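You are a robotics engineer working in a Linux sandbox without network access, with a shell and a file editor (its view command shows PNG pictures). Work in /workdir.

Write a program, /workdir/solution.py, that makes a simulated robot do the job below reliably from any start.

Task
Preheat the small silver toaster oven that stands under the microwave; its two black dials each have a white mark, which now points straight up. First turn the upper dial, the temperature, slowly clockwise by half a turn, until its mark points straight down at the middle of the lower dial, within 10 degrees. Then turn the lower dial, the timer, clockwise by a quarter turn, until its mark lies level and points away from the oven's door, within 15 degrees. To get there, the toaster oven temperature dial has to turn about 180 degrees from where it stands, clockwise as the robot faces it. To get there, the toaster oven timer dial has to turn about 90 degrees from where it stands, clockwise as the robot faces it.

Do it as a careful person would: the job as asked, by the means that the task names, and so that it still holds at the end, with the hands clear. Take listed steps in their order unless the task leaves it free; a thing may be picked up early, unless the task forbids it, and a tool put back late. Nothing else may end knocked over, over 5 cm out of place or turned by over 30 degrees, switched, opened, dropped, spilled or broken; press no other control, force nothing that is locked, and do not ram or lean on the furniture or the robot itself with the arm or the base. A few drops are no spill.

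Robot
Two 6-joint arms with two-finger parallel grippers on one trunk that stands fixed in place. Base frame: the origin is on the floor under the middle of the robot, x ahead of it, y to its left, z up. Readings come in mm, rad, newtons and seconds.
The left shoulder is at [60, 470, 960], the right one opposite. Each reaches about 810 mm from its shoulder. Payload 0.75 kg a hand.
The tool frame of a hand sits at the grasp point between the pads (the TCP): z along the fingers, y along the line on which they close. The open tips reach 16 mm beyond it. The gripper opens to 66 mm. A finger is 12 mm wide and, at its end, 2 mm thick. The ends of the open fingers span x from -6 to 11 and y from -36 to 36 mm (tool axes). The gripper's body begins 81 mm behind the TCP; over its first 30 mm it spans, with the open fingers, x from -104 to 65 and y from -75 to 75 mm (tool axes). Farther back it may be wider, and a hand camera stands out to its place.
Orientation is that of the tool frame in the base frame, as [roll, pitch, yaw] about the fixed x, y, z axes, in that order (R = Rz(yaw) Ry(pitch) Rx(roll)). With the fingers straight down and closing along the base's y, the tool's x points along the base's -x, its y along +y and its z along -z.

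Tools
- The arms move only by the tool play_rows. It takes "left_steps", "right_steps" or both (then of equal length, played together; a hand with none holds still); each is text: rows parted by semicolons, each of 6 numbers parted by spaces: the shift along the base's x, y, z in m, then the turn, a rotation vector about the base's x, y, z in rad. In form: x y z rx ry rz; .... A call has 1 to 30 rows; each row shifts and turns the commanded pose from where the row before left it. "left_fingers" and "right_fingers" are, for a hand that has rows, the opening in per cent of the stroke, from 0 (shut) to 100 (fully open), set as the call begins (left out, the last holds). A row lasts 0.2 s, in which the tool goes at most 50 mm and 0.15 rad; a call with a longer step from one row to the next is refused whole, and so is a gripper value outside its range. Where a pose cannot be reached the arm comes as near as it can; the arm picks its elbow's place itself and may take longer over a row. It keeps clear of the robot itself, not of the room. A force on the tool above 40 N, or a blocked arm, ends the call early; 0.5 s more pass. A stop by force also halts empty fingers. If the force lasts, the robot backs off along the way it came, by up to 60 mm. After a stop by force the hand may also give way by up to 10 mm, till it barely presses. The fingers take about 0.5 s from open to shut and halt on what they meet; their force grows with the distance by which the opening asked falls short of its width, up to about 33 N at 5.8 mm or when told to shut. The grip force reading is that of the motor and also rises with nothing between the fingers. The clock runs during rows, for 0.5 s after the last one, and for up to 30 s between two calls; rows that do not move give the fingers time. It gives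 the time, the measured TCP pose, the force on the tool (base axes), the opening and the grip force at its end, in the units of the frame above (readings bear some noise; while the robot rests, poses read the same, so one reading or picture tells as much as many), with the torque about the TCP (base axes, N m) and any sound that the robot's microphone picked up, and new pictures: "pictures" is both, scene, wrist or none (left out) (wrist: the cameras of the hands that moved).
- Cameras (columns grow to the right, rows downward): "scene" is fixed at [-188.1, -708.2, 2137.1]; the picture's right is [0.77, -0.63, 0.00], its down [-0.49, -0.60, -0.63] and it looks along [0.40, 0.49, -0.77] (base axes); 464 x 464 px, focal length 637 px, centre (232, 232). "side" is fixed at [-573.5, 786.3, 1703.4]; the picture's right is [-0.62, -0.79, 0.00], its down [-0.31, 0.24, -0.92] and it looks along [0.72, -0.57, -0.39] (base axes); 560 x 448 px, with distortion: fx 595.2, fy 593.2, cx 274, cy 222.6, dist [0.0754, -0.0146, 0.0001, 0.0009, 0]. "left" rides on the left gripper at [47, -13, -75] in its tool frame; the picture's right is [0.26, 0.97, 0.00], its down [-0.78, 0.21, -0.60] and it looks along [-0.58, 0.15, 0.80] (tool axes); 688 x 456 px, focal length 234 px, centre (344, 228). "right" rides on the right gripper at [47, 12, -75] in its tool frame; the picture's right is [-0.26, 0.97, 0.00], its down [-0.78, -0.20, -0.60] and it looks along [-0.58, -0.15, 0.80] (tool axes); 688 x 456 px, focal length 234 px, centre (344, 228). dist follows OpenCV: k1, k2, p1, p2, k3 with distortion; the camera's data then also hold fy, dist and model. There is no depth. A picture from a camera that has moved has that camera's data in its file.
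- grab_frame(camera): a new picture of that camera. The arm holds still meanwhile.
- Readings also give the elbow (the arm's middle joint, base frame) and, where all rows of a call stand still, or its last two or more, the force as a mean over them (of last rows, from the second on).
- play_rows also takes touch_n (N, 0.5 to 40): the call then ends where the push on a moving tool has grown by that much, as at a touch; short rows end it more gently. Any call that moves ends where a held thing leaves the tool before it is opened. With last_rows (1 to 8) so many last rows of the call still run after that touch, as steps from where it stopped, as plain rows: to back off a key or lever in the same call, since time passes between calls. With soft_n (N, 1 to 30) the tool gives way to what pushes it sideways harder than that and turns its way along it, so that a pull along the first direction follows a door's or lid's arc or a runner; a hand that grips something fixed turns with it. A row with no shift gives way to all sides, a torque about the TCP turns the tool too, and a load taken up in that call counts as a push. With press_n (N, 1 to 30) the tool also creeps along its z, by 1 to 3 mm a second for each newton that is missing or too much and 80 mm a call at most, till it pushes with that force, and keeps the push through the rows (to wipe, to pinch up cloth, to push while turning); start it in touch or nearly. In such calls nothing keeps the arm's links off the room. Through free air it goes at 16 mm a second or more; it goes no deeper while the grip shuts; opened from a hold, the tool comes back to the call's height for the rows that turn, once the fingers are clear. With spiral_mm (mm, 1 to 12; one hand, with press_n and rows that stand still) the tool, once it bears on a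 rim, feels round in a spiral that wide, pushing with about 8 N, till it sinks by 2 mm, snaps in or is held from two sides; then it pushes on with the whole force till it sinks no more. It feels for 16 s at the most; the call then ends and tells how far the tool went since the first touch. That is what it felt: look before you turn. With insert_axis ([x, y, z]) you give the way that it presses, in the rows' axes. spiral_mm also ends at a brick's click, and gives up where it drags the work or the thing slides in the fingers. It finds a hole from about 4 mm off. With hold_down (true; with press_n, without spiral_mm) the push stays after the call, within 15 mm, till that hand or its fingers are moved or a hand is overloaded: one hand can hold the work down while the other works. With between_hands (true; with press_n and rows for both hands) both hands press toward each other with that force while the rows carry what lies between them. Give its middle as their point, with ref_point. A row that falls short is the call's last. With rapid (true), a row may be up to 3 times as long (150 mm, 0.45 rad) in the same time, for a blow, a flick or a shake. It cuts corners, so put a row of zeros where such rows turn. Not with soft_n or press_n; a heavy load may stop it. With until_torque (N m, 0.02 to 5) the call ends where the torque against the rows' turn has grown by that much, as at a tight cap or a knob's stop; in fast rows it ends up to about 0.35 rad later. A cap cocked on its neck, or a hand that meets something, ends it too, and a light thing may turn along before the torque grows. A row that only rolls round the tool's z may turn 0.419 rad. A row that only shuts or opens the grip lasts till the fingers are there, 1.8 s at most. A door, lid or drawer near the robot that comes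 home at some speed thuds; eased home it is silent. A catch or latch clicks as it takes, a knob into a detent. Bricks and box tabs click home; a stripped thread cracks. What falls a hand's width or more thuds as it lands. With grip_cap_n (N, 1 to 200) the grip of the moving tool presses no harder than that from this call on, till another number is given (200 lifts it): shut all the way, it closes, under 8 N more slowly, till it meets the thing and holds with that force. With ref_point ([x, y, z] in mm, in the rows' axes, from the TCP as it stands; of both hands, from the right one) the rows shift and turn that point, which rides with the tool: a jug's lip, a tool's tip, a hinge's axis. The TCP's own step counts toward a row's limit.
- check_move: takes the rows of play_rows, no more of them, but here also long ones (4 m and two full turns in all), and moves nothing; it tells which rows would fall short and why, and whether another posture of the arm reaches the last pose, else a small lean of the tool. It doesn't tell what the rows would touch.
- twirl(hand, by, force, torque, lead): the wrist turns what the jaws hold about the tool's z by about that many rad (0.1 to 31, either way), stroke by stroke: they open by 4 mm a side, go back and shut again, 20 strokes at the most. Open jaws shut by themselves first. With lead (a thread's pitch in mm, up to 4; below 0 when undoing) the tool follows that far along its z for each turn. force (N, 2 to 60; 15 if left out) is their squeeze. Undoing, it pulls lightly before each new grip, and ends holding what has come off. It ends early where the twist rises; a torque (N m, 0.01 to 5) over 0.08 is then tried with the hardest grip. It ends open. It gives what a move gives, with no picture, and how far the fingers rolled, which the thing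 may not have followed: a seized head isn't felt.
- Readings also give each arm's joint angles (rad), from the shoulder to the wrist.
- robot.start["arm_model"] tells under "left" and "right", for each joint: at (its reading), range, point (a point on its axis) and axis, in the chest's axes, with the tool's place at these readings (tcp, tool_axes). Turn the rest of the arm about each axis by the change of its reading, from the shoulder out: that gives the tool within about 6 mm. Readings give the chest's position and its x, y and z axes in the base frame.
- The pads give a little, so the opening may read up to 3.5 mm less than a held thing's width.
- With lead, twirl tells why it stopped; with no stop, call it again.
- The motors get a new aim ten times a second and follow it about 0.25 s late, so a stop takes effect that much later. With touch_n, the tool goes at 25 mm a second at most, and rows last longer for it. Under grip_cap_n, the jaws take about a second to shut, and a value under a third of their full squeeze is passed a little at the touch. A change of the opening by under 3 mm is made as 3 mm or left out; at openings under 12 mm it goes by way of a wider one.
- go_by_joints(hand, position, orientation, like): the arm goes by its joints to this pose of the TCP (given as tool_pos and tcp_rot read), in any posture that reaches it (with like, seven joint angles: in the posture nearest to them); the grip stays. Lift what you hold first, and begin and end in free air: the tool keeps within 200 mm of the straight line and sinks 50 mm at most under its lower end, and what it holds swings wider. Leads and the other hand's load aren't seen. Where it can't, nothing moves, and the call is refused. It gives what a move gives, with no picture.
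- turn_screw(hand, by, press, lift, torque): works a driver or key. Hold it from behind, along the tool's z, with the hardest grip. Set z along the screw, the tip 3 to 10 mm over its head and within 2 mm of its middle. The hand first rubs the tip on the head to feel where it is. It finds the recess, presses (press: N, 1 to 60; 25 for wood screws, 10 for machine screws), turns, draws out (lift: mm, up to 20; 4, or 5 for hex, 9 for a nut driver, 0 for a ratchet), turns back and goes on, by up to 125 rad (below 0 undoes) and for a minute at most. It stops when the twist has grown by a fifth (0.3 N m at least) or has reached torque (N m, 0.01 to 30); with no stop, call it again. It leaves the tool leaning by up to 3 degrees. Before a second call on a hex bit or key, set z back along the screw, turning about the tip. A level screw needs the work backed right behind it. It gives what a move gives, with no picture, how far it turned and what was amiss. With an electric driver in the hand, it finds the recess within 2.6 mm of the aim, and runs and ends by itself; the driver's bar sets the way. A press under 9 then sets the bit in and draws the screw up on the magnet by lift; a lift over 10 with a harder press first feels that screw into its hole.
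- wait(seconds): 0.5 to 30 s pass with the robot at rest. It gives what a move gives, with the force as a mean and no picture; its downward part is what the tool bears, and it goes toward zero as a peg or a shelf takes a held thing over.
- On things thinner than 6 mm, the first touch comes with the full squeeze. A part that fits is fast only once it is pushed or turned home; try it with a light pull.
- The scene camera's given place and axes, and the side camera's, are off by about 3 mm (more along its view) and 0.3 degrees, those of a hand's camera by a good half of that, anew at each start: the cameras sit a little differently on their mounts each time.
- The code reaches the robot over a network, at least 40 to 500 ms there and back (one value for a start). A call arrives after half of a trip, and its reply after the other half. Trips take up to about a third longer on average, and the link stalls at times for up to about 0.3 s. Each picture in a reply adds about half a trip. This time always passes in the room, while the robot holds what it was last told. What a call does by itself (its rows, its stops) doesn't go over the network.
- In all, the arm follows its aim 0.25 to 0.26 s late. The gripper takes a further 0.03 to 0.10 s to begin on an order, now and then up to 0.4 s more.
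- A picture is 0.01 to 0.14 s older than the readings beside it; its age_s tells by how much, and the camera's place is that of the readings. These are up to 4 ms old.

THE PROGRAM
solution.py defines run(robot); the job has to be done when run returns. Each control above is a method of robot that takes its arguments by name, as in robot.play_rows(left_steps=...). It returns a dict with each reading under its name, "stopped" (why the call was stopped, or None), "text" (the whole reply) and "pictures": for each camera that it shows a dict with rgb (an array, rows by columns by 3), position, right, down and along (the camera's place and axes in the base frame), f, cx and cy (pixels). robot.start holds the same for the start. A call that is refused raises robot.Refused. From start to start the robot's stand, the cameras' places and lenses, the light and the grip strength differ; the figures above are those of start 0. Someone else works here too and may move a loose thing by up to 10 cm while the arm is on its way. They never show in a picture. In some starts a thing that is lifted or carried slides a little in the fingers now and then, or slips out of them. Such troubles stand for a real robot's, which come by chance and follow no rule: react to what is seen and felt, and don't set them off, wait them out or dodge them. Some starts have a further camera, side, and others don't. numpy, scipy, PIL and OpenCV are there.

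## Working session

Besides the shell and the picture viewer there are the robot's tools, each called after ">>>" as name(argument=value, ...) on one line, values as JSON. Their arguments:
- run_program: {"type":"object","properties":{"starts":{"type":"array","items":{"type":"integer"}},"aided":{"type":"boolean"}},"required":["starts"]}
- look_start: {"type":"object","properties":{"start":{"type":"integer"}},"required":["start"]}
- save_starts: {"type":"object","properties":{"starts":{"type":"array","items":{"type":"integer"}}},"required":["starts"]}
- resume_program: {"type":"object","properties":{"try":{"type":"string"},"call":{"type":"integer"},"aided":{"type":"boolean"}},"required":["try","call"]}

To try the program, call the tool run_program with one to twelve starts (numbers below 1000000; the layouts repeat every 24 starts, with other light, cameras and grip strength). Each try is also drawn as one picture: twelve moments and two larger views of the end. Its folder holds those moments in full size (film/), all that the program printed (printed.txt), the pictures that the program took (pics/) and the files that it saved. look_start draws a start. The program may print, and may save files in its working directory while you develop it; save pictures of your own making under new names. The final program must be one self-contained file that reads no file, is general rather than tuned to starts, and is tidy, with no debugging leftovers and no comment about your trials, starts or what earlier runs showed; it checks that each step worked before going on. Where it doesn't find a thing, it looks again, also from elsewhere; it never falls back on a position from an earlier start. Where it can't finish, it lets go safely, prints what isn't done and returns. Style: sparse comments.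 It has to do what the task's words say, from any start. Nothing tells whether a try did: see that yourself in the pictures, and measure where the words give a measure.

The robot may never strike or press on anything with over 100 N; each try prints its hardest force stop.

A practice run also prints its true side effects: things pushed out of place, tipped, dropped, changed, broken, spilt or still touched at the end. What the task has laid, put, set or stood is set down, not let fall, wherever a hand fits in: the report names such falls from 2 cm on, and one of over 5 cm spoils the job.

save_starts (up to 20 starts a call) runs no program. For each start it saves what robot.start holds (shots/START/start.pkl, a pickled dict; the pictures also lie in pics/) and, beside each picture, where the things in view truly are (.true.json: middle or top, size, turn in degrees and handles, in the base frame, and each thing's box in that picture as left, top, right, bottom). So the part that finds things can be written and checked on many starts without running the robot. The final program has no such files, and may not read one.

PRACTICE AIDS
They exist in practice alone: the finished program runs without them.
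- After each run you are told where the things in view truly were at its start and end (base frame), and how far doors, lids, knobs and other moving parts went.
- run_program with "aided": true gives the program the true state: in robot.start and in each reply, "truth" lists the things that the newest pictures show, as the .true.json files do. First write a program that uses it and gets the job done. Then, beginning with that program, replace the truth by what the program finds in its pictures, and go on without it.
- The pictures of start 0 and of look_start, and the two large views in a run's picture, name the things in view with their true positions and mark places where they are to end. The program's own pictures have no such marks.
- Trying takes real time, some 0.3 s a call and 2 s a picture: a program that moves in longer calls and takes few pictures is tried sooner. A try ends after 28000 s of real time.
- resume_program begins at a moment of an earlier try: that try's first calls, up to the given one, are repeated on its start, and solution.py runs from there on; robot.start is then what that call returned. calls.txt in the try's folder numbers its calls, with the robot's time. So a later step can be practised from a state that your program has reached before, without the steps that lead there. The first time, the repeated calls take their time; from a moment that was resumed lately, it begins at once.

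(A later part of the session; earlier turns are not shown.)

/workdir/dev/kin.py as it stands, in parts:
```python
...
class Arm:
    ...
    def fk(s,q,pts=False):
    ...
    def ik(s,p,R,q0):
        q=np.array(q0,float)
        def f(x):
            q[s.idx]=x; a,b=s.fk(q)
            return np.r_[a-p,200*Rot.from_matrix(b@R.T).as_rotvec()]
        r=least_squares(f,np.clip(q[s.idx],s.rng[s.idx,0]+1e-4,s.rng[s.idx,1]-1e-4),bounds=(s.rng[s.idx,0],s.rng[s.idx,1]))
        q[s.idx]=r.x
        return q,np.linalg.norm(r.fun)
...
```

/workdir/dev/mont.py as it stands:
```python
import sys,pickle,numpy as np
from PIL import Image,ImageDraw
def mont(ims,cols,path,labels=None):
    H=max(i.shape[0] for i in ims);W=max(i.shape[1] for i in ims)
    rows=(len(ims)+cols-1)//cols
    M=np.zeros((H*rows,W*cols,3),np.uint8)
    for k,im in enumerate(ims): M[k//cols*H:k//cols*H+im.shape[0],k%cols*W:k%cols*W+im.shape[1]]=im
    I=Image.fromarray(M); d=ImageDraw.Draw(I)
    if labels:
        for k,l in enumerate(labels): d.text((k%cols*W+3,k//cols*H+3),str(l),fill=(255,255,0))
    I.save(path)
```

View /workdir/pics/a.png

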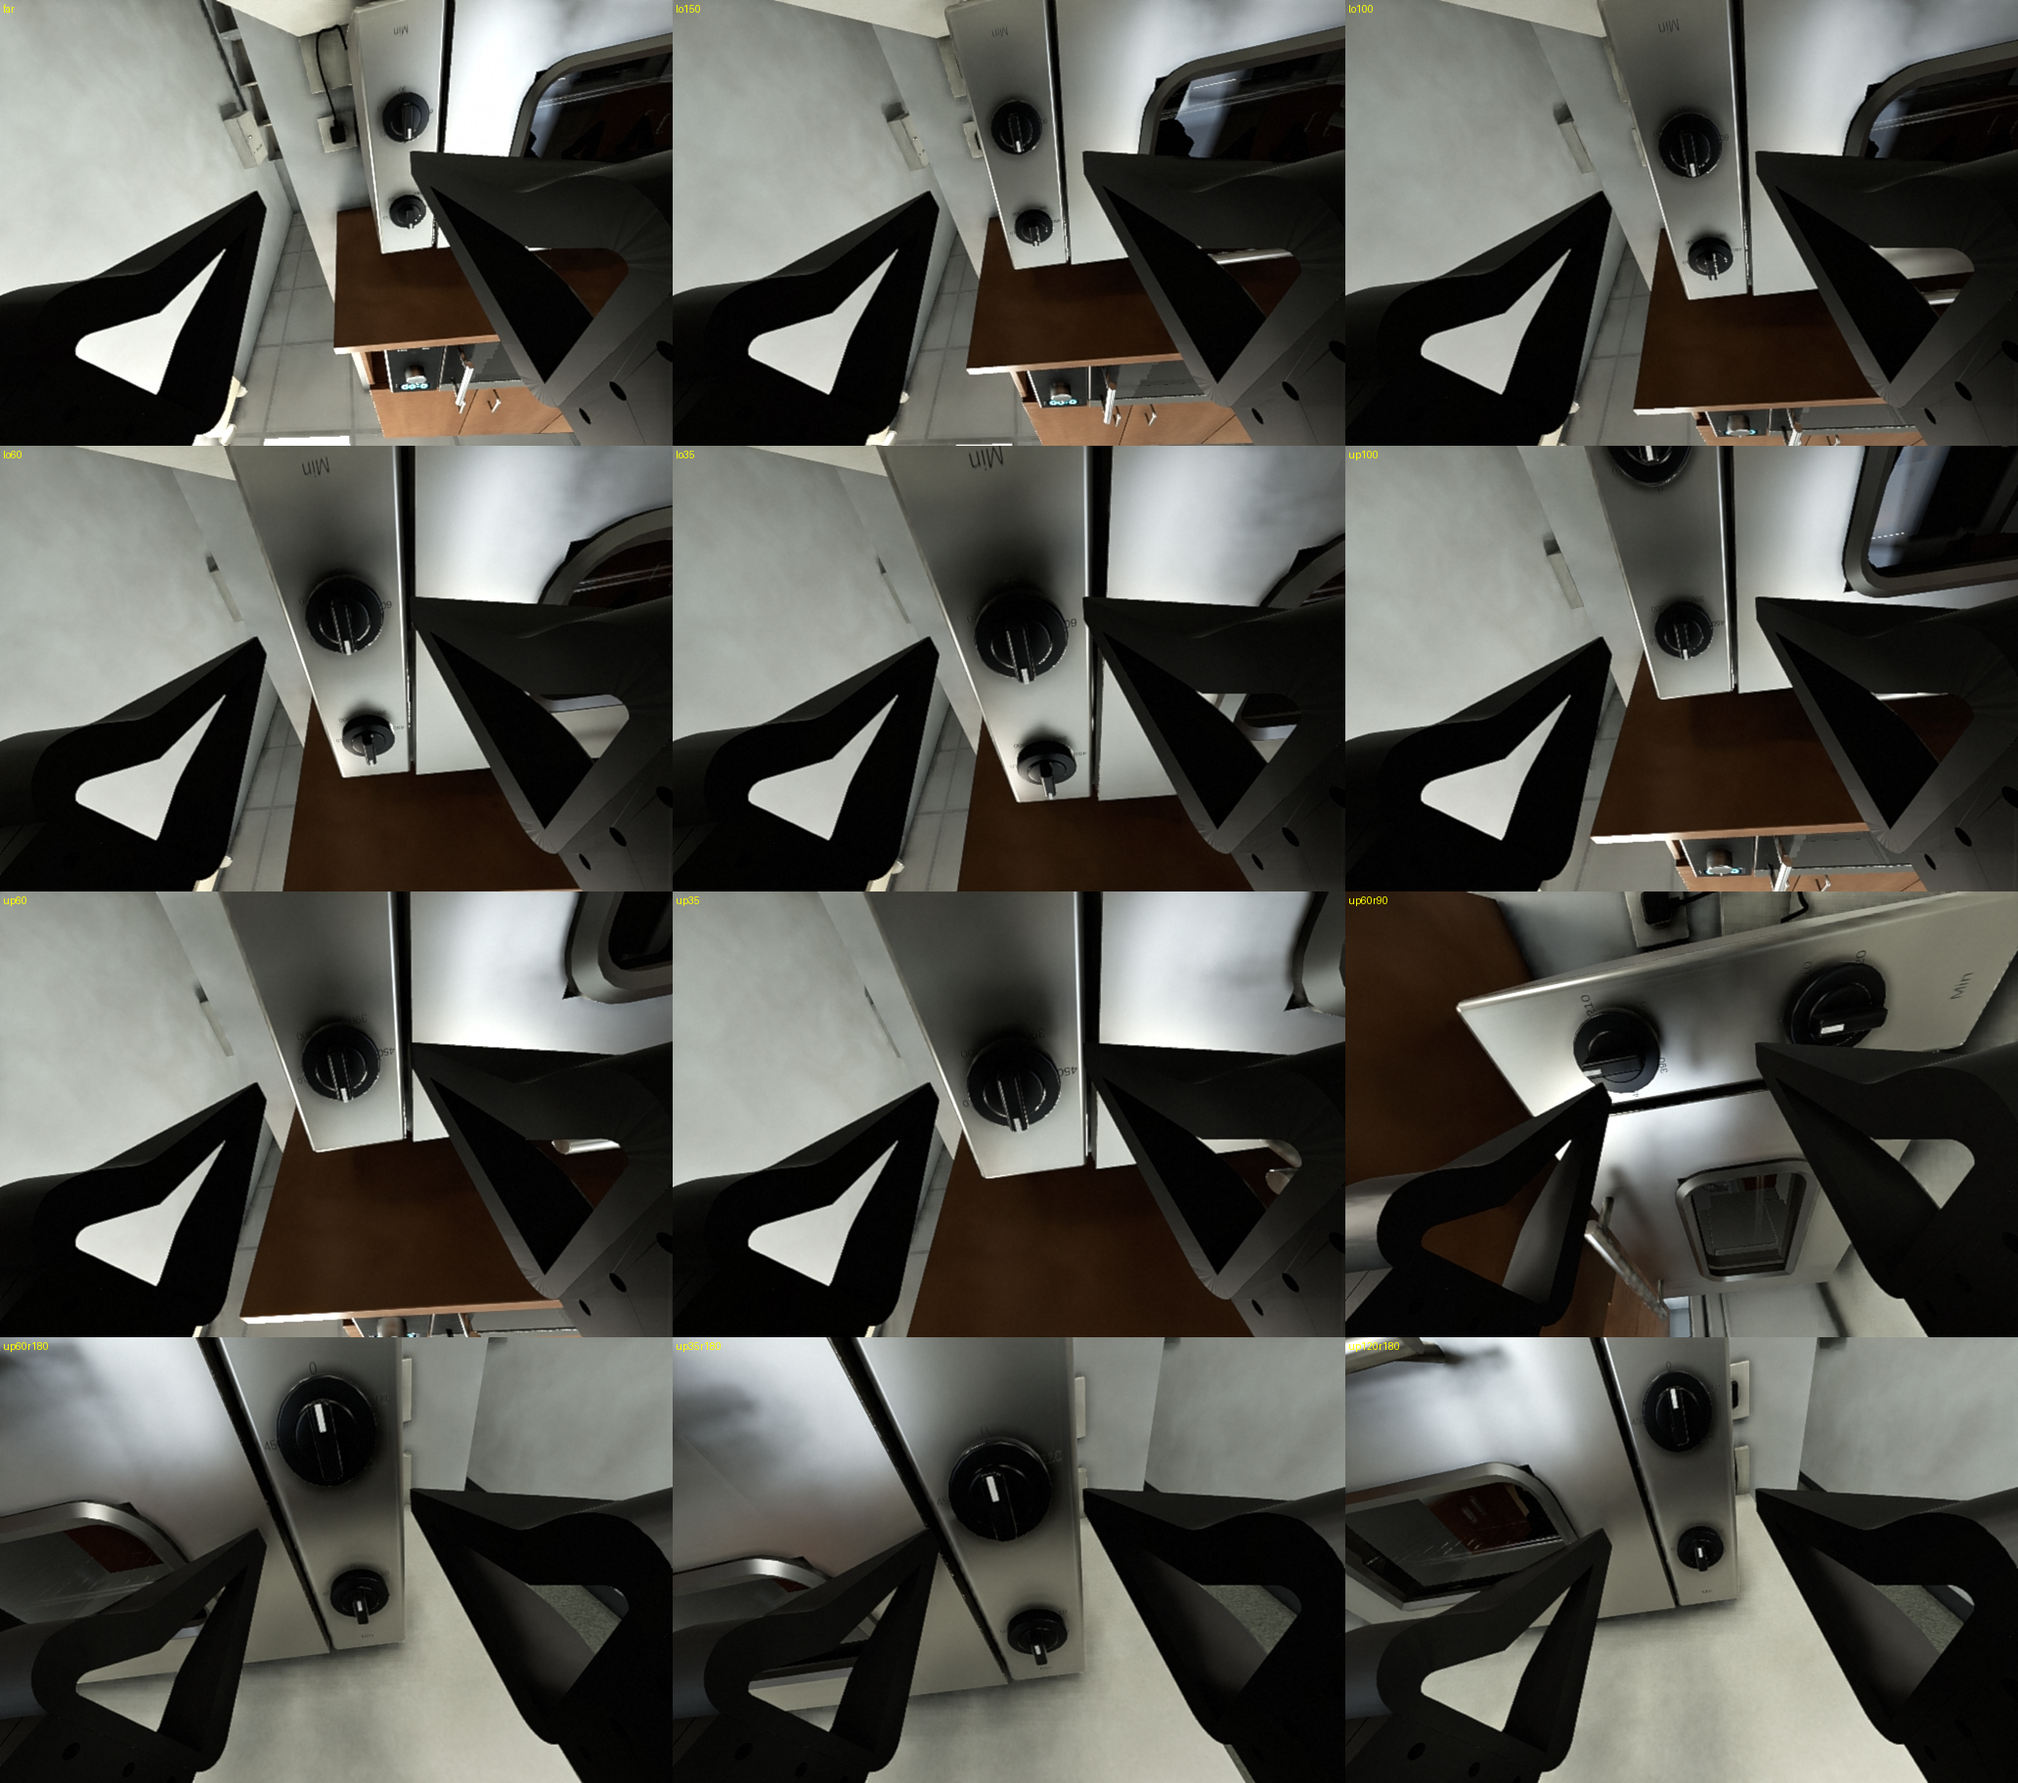

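```bash
cd /workdir; cat > dev/rect.py <<'EOF'
import sys; sys.path.insert(0,'dev')
from mont import *
import cv2
def proj(c,P):
    d=np.asarray(P,float)-c['position']
    z=d@c['along']
    return np.stack([c['cx']+c['f']*(d@c['right'])/z, c['cy']+c['f']*(d@c['down'])/z],-1)
def rect(c,P,half=45,s=6,gam=0.55):
    g=np.arange(-half*s,half*s)/s
    U,V=np.meshgrid(g,g)
    X=np.asarray(P,float)+U[...,None]*np.array([0,-1,0])+V[...,None]*np.array([0,0,-1])
    uv=proj(c,X).astype(np.float32)
    im=cv2.remap(c['rgb'],uv[...,0]-0.5,uv[...,1]-0.5,cv2.INTER_CUBIC)
    im=(255*(im/255.)**gam).astype(np.uint8)
    im[half*s,::6]=(255,0,0); im[::6,half*s]=(255,0,0)
    return im
if __name__=='__main__':
    L=[l for l in pickle.load(open('runs/003_start0/log.pkl','rb')) if l[3]['pictures']]
    mont([rect(l[3]['pictures']['right'],[483,44,1013 if l[0][:2] in('fa','lo') else 1127],s=5) for l in L],4,'pics/a.png',[l[0] for l in L])
    ims=[]
    for k,z in((4,1127),(4,1013),(8,1013),(8,1127),(10,1013),(10,1127),(9,1127),(7,1127)):
        c=L[k][3]['pictures']['right']; u,v=proj(c,[478,44,z]).astype(int)
        im=np.array(Image.fromarray(c['rgb']).crop((u-70,v-70,u+70,v+70)).resize((490,490),Image.BICUBIC))
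        ims.append((255*(im/255.)**0.55).astype(np.uint8))
    mont(ims,4,'pics/b.png')
EOF
python3 dev/rect.py
```

```text
(no output)
```

View /workdir/pics/a.png

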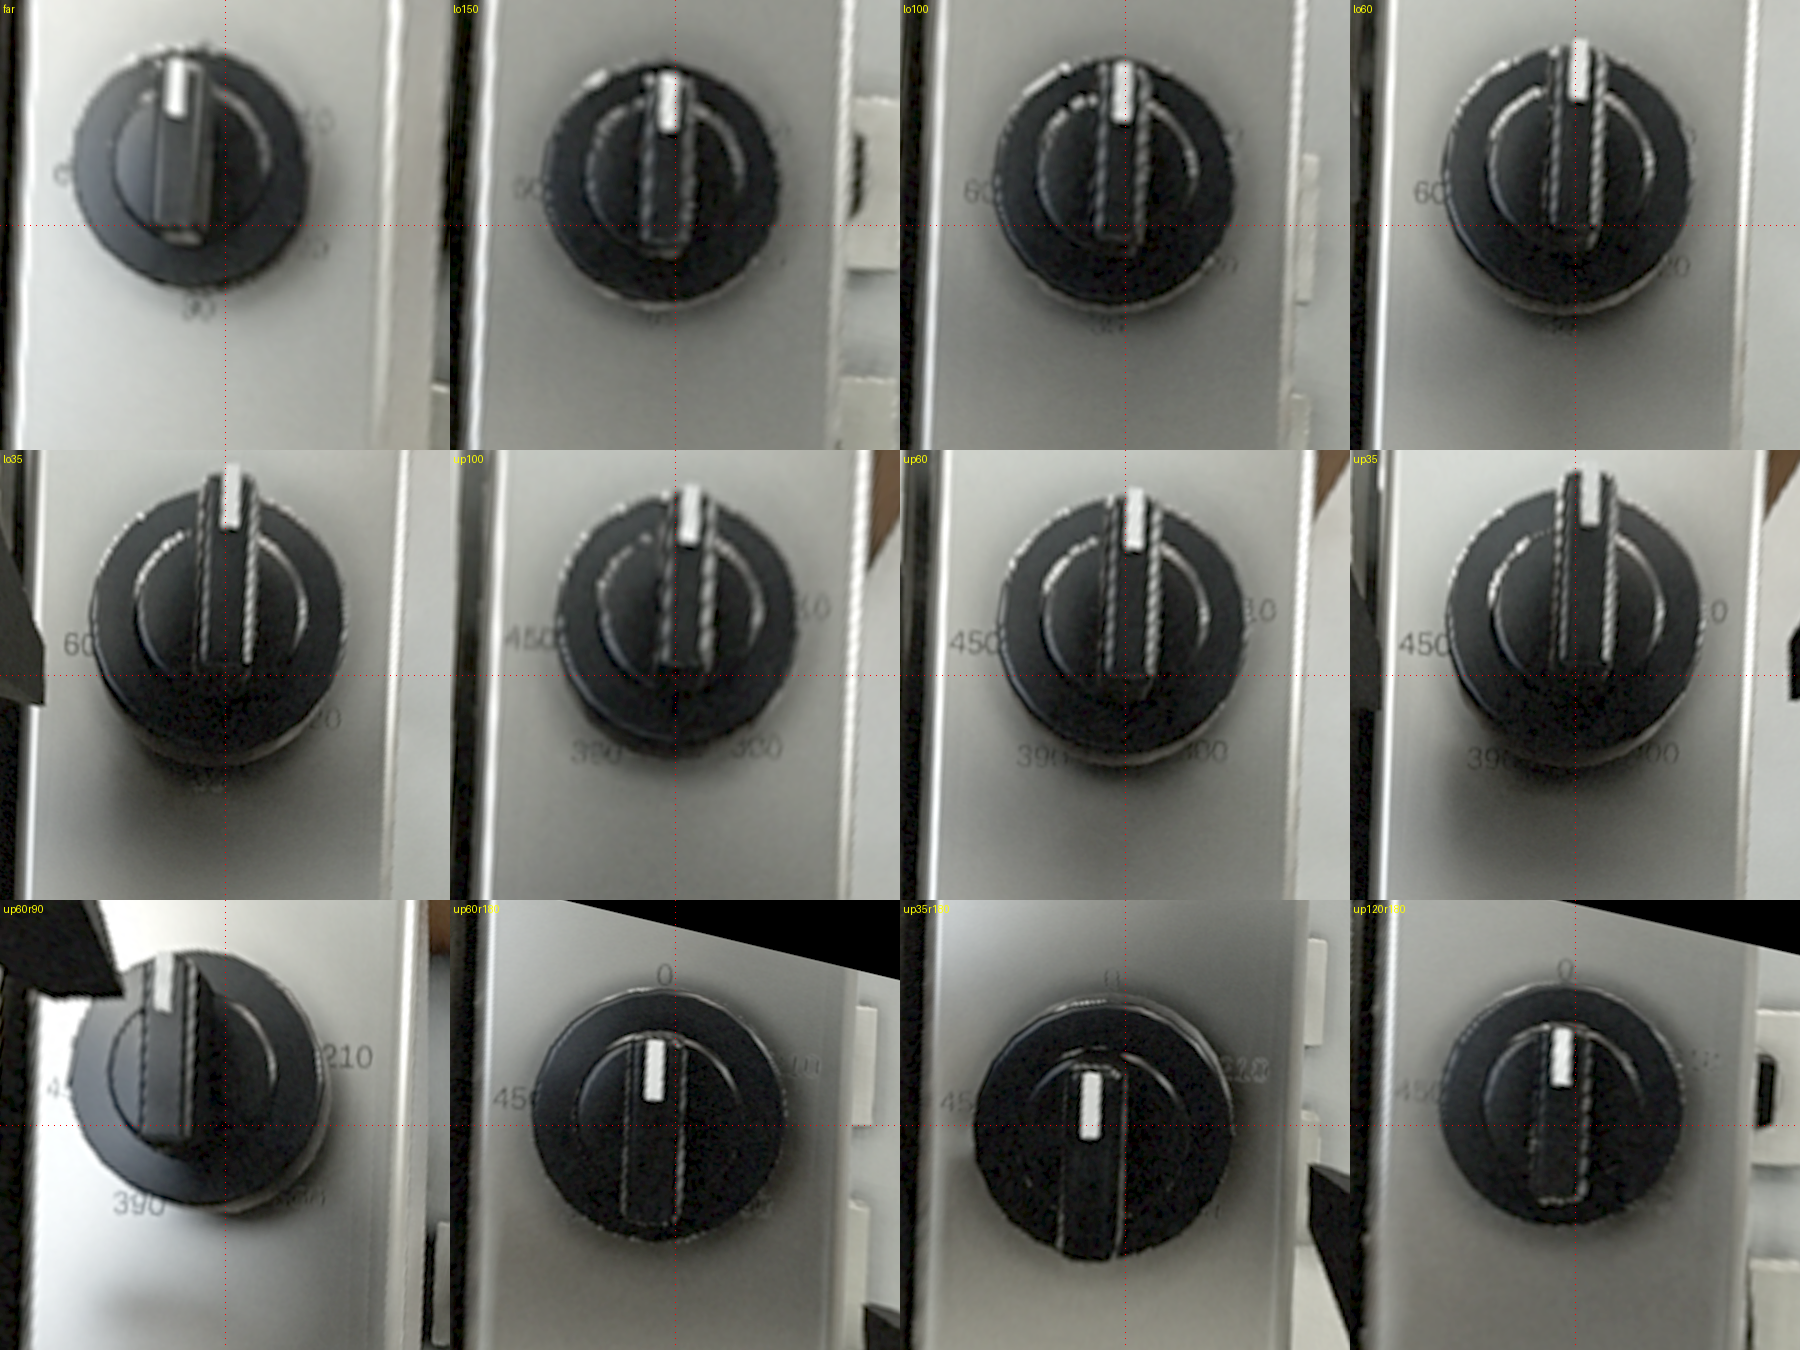

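View /workdir/pics/b.png

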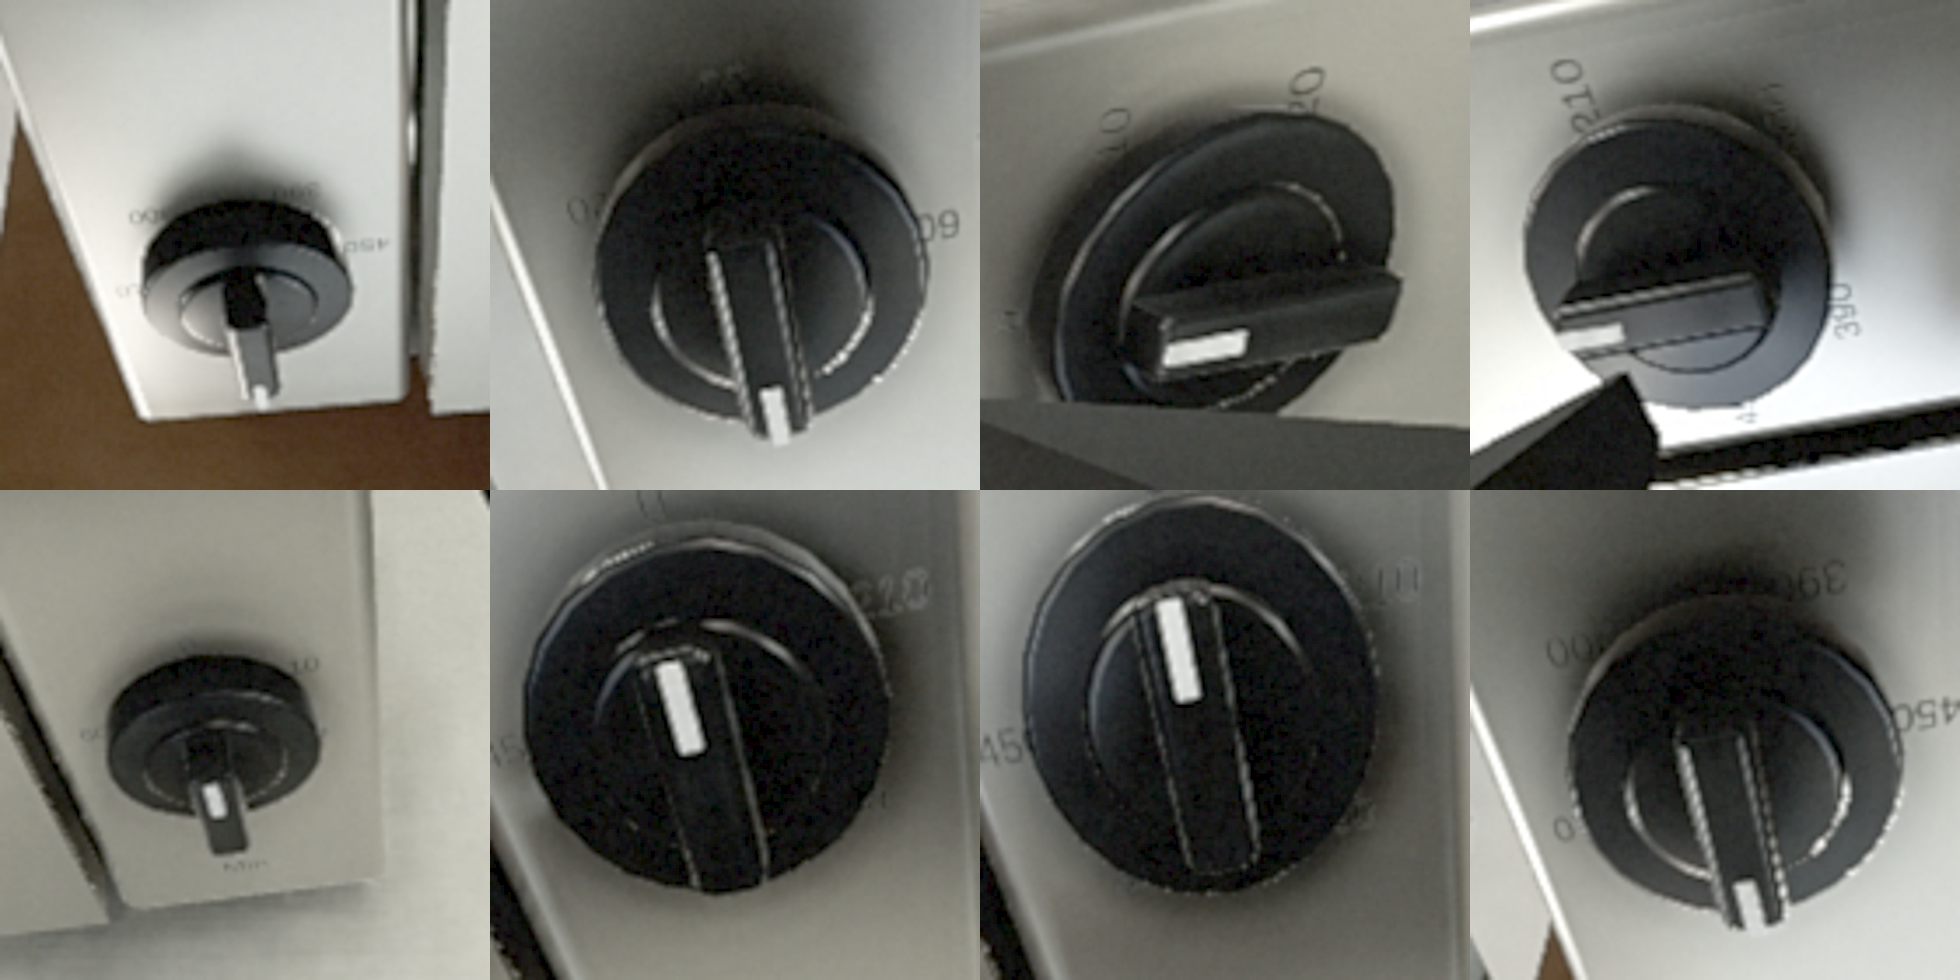

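```bash
cd /workdir; cat > dev/an1.py <<'EOF'
import sys; sys.path.insert(0,'dev')
from kin import *
np.set_printoptions(precision=2,suppress=True,linewidth=200)
s=pickle.load(open('shots/0/start.pkl','rb'))
A=Arm(s['arm_model']['right'])
L=pickle.load(open('runs/003_start0/log.pkl','rb'))
qp=np.array(s['right_joint angles'])
for tag,p,R,o in L:
    q=np.array(o['right_joint angles']); pf,Rf=A.fk(q)
    Rm=Rot.from_euler('xyz',o['right_tcp_rot']).as_matrix()
    qc,e=A.ik(p,R,q)
    print('%10s'%tag,'fk-read',pf-o['right_tool_pos'],np.degrees(Rot.from_matrix(Rf@Rm.T).as_rotvec()),'q-qc',np.degrees(q-qc)[A.idx],'dq',np.degrees(q-qp)[A.idx].round(0))
    if o['pictures']:
        c=o['pictures']['right']; print('     cam in tool',Rm.T@(c['position']-o['right_tool_pos']),Rm.T@c['along']*100,Rm.T@c['right']*100,c['age_s'])
    qp=q
EOF
python3 dev/an1.py
python3 -c "
import pickle,numpy as np
from scipy.spatial.transform import Rotation as Rot
np.set_printoptions(precision=2,suppress=True,linewidth=200)
for i in range(12):
    s=pickle.load(open(f'shots/{i}/start.pkl','rb'))
    for h in ['right','left']:
        c=s['pictures'][h]; Rm=Rot.from_euler('xyz',s[h+'_tcp_rot']).as_matrix()
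        print(i,h,Rm.T@(c['position']-s[h+'_tool_pos']),Rm.T@c['along']*100,Rm.T@c['right']*100,c['f'],c['rgb'].shape,c.get('dist'),c['cx'],c['cy'])
    print('   ',{k:(s['pictures'][k].get('dist'),s['pictures'][k].get('model')) for k in ('scene','side')})
"
```

```text
           fk-read [ 0.01  0.21 -0.16] [-0.02  0.    0.05] q-qc [ 0.18 -0.35 -0.15  0.35  0.29 -0.59] dq [ 72.   1.  44. -98. -34. 117.]
       far fk-read [0.35 0.18 0.63] [ 0.13 -0.    0.02] q-qc [-0.26 -0.08  0.34 -0.25 -0.03 -0.37] dq [ 12.  52. -41.   4.  11.   9.]
     cam in tool [ 46.43  12.88 -75.05] [-57.74 -15.21  80.22] [-25.43  96.71   0.04] 0.053
     lo150 fk-read [-0.02  0.14  1.  ] [ 0.05 -0.04 -0.06] q-qc [ 0.21  0.26  0.29  0.02  0.54 -0.31] dq [ -3.  10. -21.  -0.  -3. -11.]
     cam in tool [ 46.26  13.03 -75.24] [-57.73 -15.35  80.2 ] [-25.48  96.7    0.17] 0.026
     lo100 fk-read [ 0.02  0.22 -0.5 ] [-0.1  -0.02 -0.05] q-qc [ 0.25  0.34  0.36  0.15  0.58 -0.34] dq [-5.  2. -3. -2. -5. -1.]
     cam in tool [ 46.21  12.95 -75.1 ] [-57.73 -15.35  80.2 ] [-25.48  96.7    0.16] 0.042
      lo60 fk-read [ 0.51 -0.39 -0.17] [-0.03  0.04 -0.11] q-qc [ 0.21  0.54  0.13  0.14  0.47 -0.21] dq [-4.  2. -5. -1. -4. -2.]
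     cam in tool [ 46.18  12.6  -75.35] [-57.73 -15.31  80.2 ] [-25.36  96.73   0.2 ] 0.025
      lo35 fk-read [-0.01  0.18  0.36] [ 0.07 -0.04  0.  ] q-qc [0.12 0.22 0.6  0.05 0.42 0.06] dq [-3.  1. -3. -1. -3. -1.]
     cam in tool [ 46.72  12.84 -74.98] [-57.76 -15.2   80.2 ] [-25.43  96.71   0.01] 0.043
           fk-read [ 0.67 -0.11 -0.16] [ 0.02 -0.01 -0.07] q-qc [-0.15  2.63  0.36 -0.3   0.06 -0.06] dq [ 6. -2.  8.  1.  6.  3.]
     up100 fk-read [ 0.78 -0.55  0.94] [ 0.13  0.01 -0.02] q-qc [-0.15  3.03  0.21 -0.39  0.28  0.08] dq [  0.  -7. -10.   4.  -1. -17.]
     cam in tool [ 46.38  12.62 -75.19] [-57.72 -15.16  80.24] [-25.47  96.7   -0.06] 0.043
      up60 fk-read [ 0.76 -0.6   0.32] [ 0.07 -0.01 -0.13] q-qc [ 0.09  0.32  0.68 -0.47  0.27  0.28] dq [-4.  0. -5.  0. -4. -2.]
     cam in tool [ 46.49  12.93 -75.14] [-57.73 -15.37  80.19] [-25.52  96.69   0.15] 0.027
      up35 fk-read [ 0.35 -0.05 -0.15] [-0.1   0.    0.05] q-qc [ 0.01  0.57  0.32 -0.44  0.1   0.11] dq [-3.  3. -5.  1. -3. -2.]
     cam in tool [ 46.48  12.69 -75.02] [-57.76 -15.1   80.23] [-25.36  96.72  -0.05] 0.044
   up60r90 fk-read [-0.07  0.26 -0.48] [ 0.01 -0.01  0.11] q-qc [-0.08  2.18  0.86  0.25 -0.88  0.11] dq [  2.  -1.   5.   0.   2. -88.]
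     cam in tool [ 46.89  11.88 -75.12] [-57.71 -15.24  80.23] [-25.48  96.7    0.04] 0.051
  up60r180 fk-read [-0.31  0.26 -0.26] [-0.06 -0.02  0.01] q-qc [ 0.03  2.11 -0.19  1.51 -0.03 -0.94] dq [  0.  -0.  -1.   1.   1. -90.]
     cam in tool [ 47.91  12.   -75.14] [-57.68 -15.11  80.27] [-25.46  96.71  -0.08] 0.049
  up35r180 fk-read [ 0.6  -0.35 -0.65] [-0.01  0.   -0.18] q-qc [ 0.29  0.36 -0.14  1.31  0.49 -0.99] dq [-2.  1. -4.  0. -2. -2.]
     cam in tool [ 47.78  12.09 -75.37] [-57.61 -15.    80.35] [-25.47  96.69  -0.22] 0.033
 up120r180 fk-read [ 0.23  0.07 -0.08] [ 0.02 -0.06  0.  ] q-qc [-0.16  2.86 -1.    1.39 -0.27 -1.33] dq [ 8. -4. 10. -1.  8.  5.]
     cam in tool [ 47.77  12.05 -75.44] [-57.6  -15.13  80.34] [-25.56  96.68  -0.12] 0.034
0 right [ 46.91  12.89 -76.17] [-57.74 -15.48  80.17] [-25.58  96.67   0.24] 234.4 (456, 688, 3) None 344.0 228.0
0 left [ 47.02 -12.   -75.19] [-57.76  15.16  80.22] [25.63 96.66  0.18] 234.4 (456, 688, 3) None 344.0 228.0
    {'scene': (None, None), 'side': (array([ 0.08, -0.01,  0.  ,  0.  ,  0.  ]), 'radial')}
1 right [ 47.31  12.9  -76.15] [-57.61 -15.37  80.27] [-25.56  96.68   0.17] 234.4 (456, 688, 3) None 344.0 228.0
1 left [ 47.47 -12.61 -75.34] [-57.65  15.31  80.26] [25.74 96.63  0.05] 234.4 (456, 688, 3) None 344.0 228.0
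    {'scene': (None, None), 'side': (array([ 0.08, -0.01,  0.  ,  0.  ,  0.  ]), 'radial')}
2 right [ 46.79  12.39 -76.45] [-57.88 -15.28  80.11] [-25.52  96.69   0.02] 234.4 (456, 688, 3) None 344.0 228.0
2 left [ 46.57 -12.68 -75.13] [-57.91  15.22  80.1 ] [25.67 96.65  0.2 ] 234.4 (456, 688, 3) None 344.0 228.0
    {'scene': (None, None), 'side': (array([ 0.08, -0.01,  0.  ,  0.  ,  0.  ]), 'radial')}
3 right [ 46.78  12.81 -76.09] [-57.67 -15.32  80.24] [-25.57  96.68   0.08] 234.4 (456, 688, 3) None 344.0 228.0
3 left [ 47.42 -12.11 -75.13] [-57.81  15.17  80.18] [25.51 96.69  0.09] 234.4 (456, 688, 3) None 344.0 228.0
    {'scene': (None, None), 'side': (array([ 0.08, -0.01,  0.  ,  0.  ,  0.  ]), 'radial')}
4 right [ 46.71  12.65 -76.3 ] [-57.74 -15.2   80.21] [-25.54  96.68  -0.05] 234.4 (456, 688, 3) None 344.0 228.0
4 left [ 47.01 -11.59 -75.15] [-57.68  15.39  80.23] [25.73 96.63 -0.03] 234.4 (456, 688, 3) None 344.0 228.0
    {'scene': (None, None), 'side': (array([ 0.08, -0.01,  0.  ,  0.  ,  0.  ]), 'radial')}
5 right [ 47.7   12.6  -76.08] [-57.63 -15.29  80.29] [-25.61  96.67   0.02] 234.4 (456, 688, 3) None 344.0 228.0
5 left [ 47.27 -12.95 -75.46] [-57.79  15.28  80.17] [25.56 96.68 -0.  ] 234.4 (456, 688, 3) None 344.0 228.0
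    {'scene': (None, None), 'side': (array([ 0.08, -0.01,  0.  ,  0.  ,  0.  ]), 'radial')}
6 right [ 46.74  13.11 -76.2 ] [-57.71 -15.16  80.25] [-25.53  96.68  -0.11] 234.4 (456, 688, 3) None 344.0 228.0
6 left [ 47.24 -11.99 -75.35] [-57.6   15.4   80.27] [25.55 96.68 -0.22] 234.4 (456, 688, 3) None 344.0 228.0
    {'scene': (None, None), 'side': (array([ 0.08, -0.01,  0.  ,  0.  ,  0.  ]), 'radial')}
7 right [ 47.16  12.1  -76.05] [-57.53 -15.21  80.36] [-25.6   96.67  -0.03] 234.4 (456, 688, 3) None 344.0 228.0
7 left [ 46.66 -12.83 -75.29] [-57.69  15.31  80.23] [25.57 96.68 -0.07] 234.4 (456, 688, 3) None 344.0 228.0
    {'scene': (None, None), 'side': (array([ 0.08, -0.01,  0.  ,  0.  ,  0.  ]), 'radial')}
8 right [ 47.76  12.52 -76.05] [-57.75 -15.31  80.19] [-25.5   96.69   0.1 ] 234.4 (456, 688, 3) None 344.0 228.0
8 left [ 47.15 -13.01 -75.29] [-57.67  15.35  80.24] [25.77 96.63  0.02] 234.4 (456, 688, 3) None 344.0 228.0
    {'scene': (None, None), 'side': (array([ 0.08, -0.01,  0.  ,  0.  ,  0.  ]), 'radial')}
9 right [ 46.91  12.25 -76.19] [-57.64 -15.52  80.23] [-25.77  96.62   0.2 ] 234.4 (456, 688, 3) None 344.0 228.0
9 left [ 46.52 -12.1  -75.08] [-57.72  15.1   80.25] [25.62 96.66  0.23] 234.4 (456, 688, 3) None 344.0 228.0
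    {'scene': (None, None), 'side': (array([ 0.08, -0.01,  0.  ,  0.  ,  0.  ]), 'radial')}
10 right [ 47.35  12.3  -76.19] [-57.84 -15.26  80.13] [-25.56  96.67  -0.03] 234.4 (456, 688, 3) None 344.0 228.0
10 left [ 47.3  -12.71 -75.3 ] [-57.81  15.36  80.14] [25.74 96.63  0.05] 234.4 (456, 688, 3) None 344.0 228.0
    {'scene': (None, None), 'side': (array([ 0.08, -0.01,  0.  ,  0.  ,  0.  ]), 'radial')}
11 right [ 47.48  12.91 -76.39] [-57.71 -15.21  80.23] [-25.45  96.71   0.03] 234.4 (456, 688, 3) None 344.0 228.0
11 left [ 47.38 -12.42 -75.06] [-57.67  15.42  80.23] [25.73 96.63 -0.09] 234.4 (456, 688, 3) None 344.0 228.0
    {'scene': (None, None), 'side': (array([ 0.08, -0.01,  0.  ,  0.  ,  0.  ]), 'radial')}
```

```bash
cd /workdir; cat > solution.py <<'EOF'
import numpy as np, pickle
from scipy.spatial.transform import Rotation as Rot
R0=np.array([[0,0,-1.],[0,1,0],[1,0,0]]).T
def ori(roll): return R0@Rot.from_rotvec([0,0,np.radians(roll)]).as_matrix()
def run(robot):
    log=[]
    H='left'
    st=robot.start
    tr={t['name']:t for t in st['truth']}
    up=np.array(tr['toaster oven temperature dial']['pivot']); lo=np.array(tr['toaster oven timer dial']['pivot'])
    cmd=[np.array(st[H+'_tool_pos']),Rot.from_euler('xyz',st[H+'_tcp_rot']).as_matrix()]
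    def move(p,R,pic='wrist',tag=''):
        d=(p-cmd[0])/1000; r=Rot.from_matrix(R@cmd[1].T).as_rotvec()
        n=int(max(1,np.ceil(np.linalg.norm(d)/0.02),np.ceil(np.linalg.norm(r)/0.12)))
        row=' '.join('%.6f'%v for v in np.r_[d,r]/n)
        o=robot.play_rows(**{H+'_steps':';'.join([row]*n+['0 0 0 0 0 0']*2)},pictures=pic)
        cmd[0]=p;cmd[1]=R
        log.append((tag,p,R,dict(o)))
        if o['stopped']: print(tag,o['stopped'])
        return o
    move(np.array([280,250,1130.]),ori(0),'none')
    move(np.array([280,up[1],1040.]),ori(0),tag='far')
    move(lo-[140,0,-10],ori(0),'none')
    for b in (100,60,40):
        move(lo-[b,0,-10],ori(0),tag='lo%d'%b)
    move(lo-[80,0,-25],ori(0),'none')
    move(lo-[80,0,-25],ori(90),tag='lo80r90')
    move(up-[100,0,-25],ori(0),'none')
    for b in (70,40):
        move(up-[b,0,-10],ori(0),tag='up%d'%b)
    move(up-[80,0,-25],ori(90),'none')
    move(up-[80,0,-25],ori(180),tag='up80r180')
    move(up-[45,0,-10],ori(180),tag='up45r180')
    p=up-[100,0,-10]
    for d in ([0,0,0],[0,0,-20],[0,0,-25],[0,0,0],[0,0,20],[0,0,25],[0,20,25],[0,25,25],[0,0,25],[0,-5,25],[10,-5,25],[13,-5,25],[0,-5,25]):
        move(p+d,ori(180),'none',tag='fr')
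    o=robot.wait(seconds=10); log.append(('wait',cmd[0],cmd[1],dict(o)))
    pickle.dump((dict(st),log),open('log.pkl','wb'))
EOF
```

```text
(no output)
```

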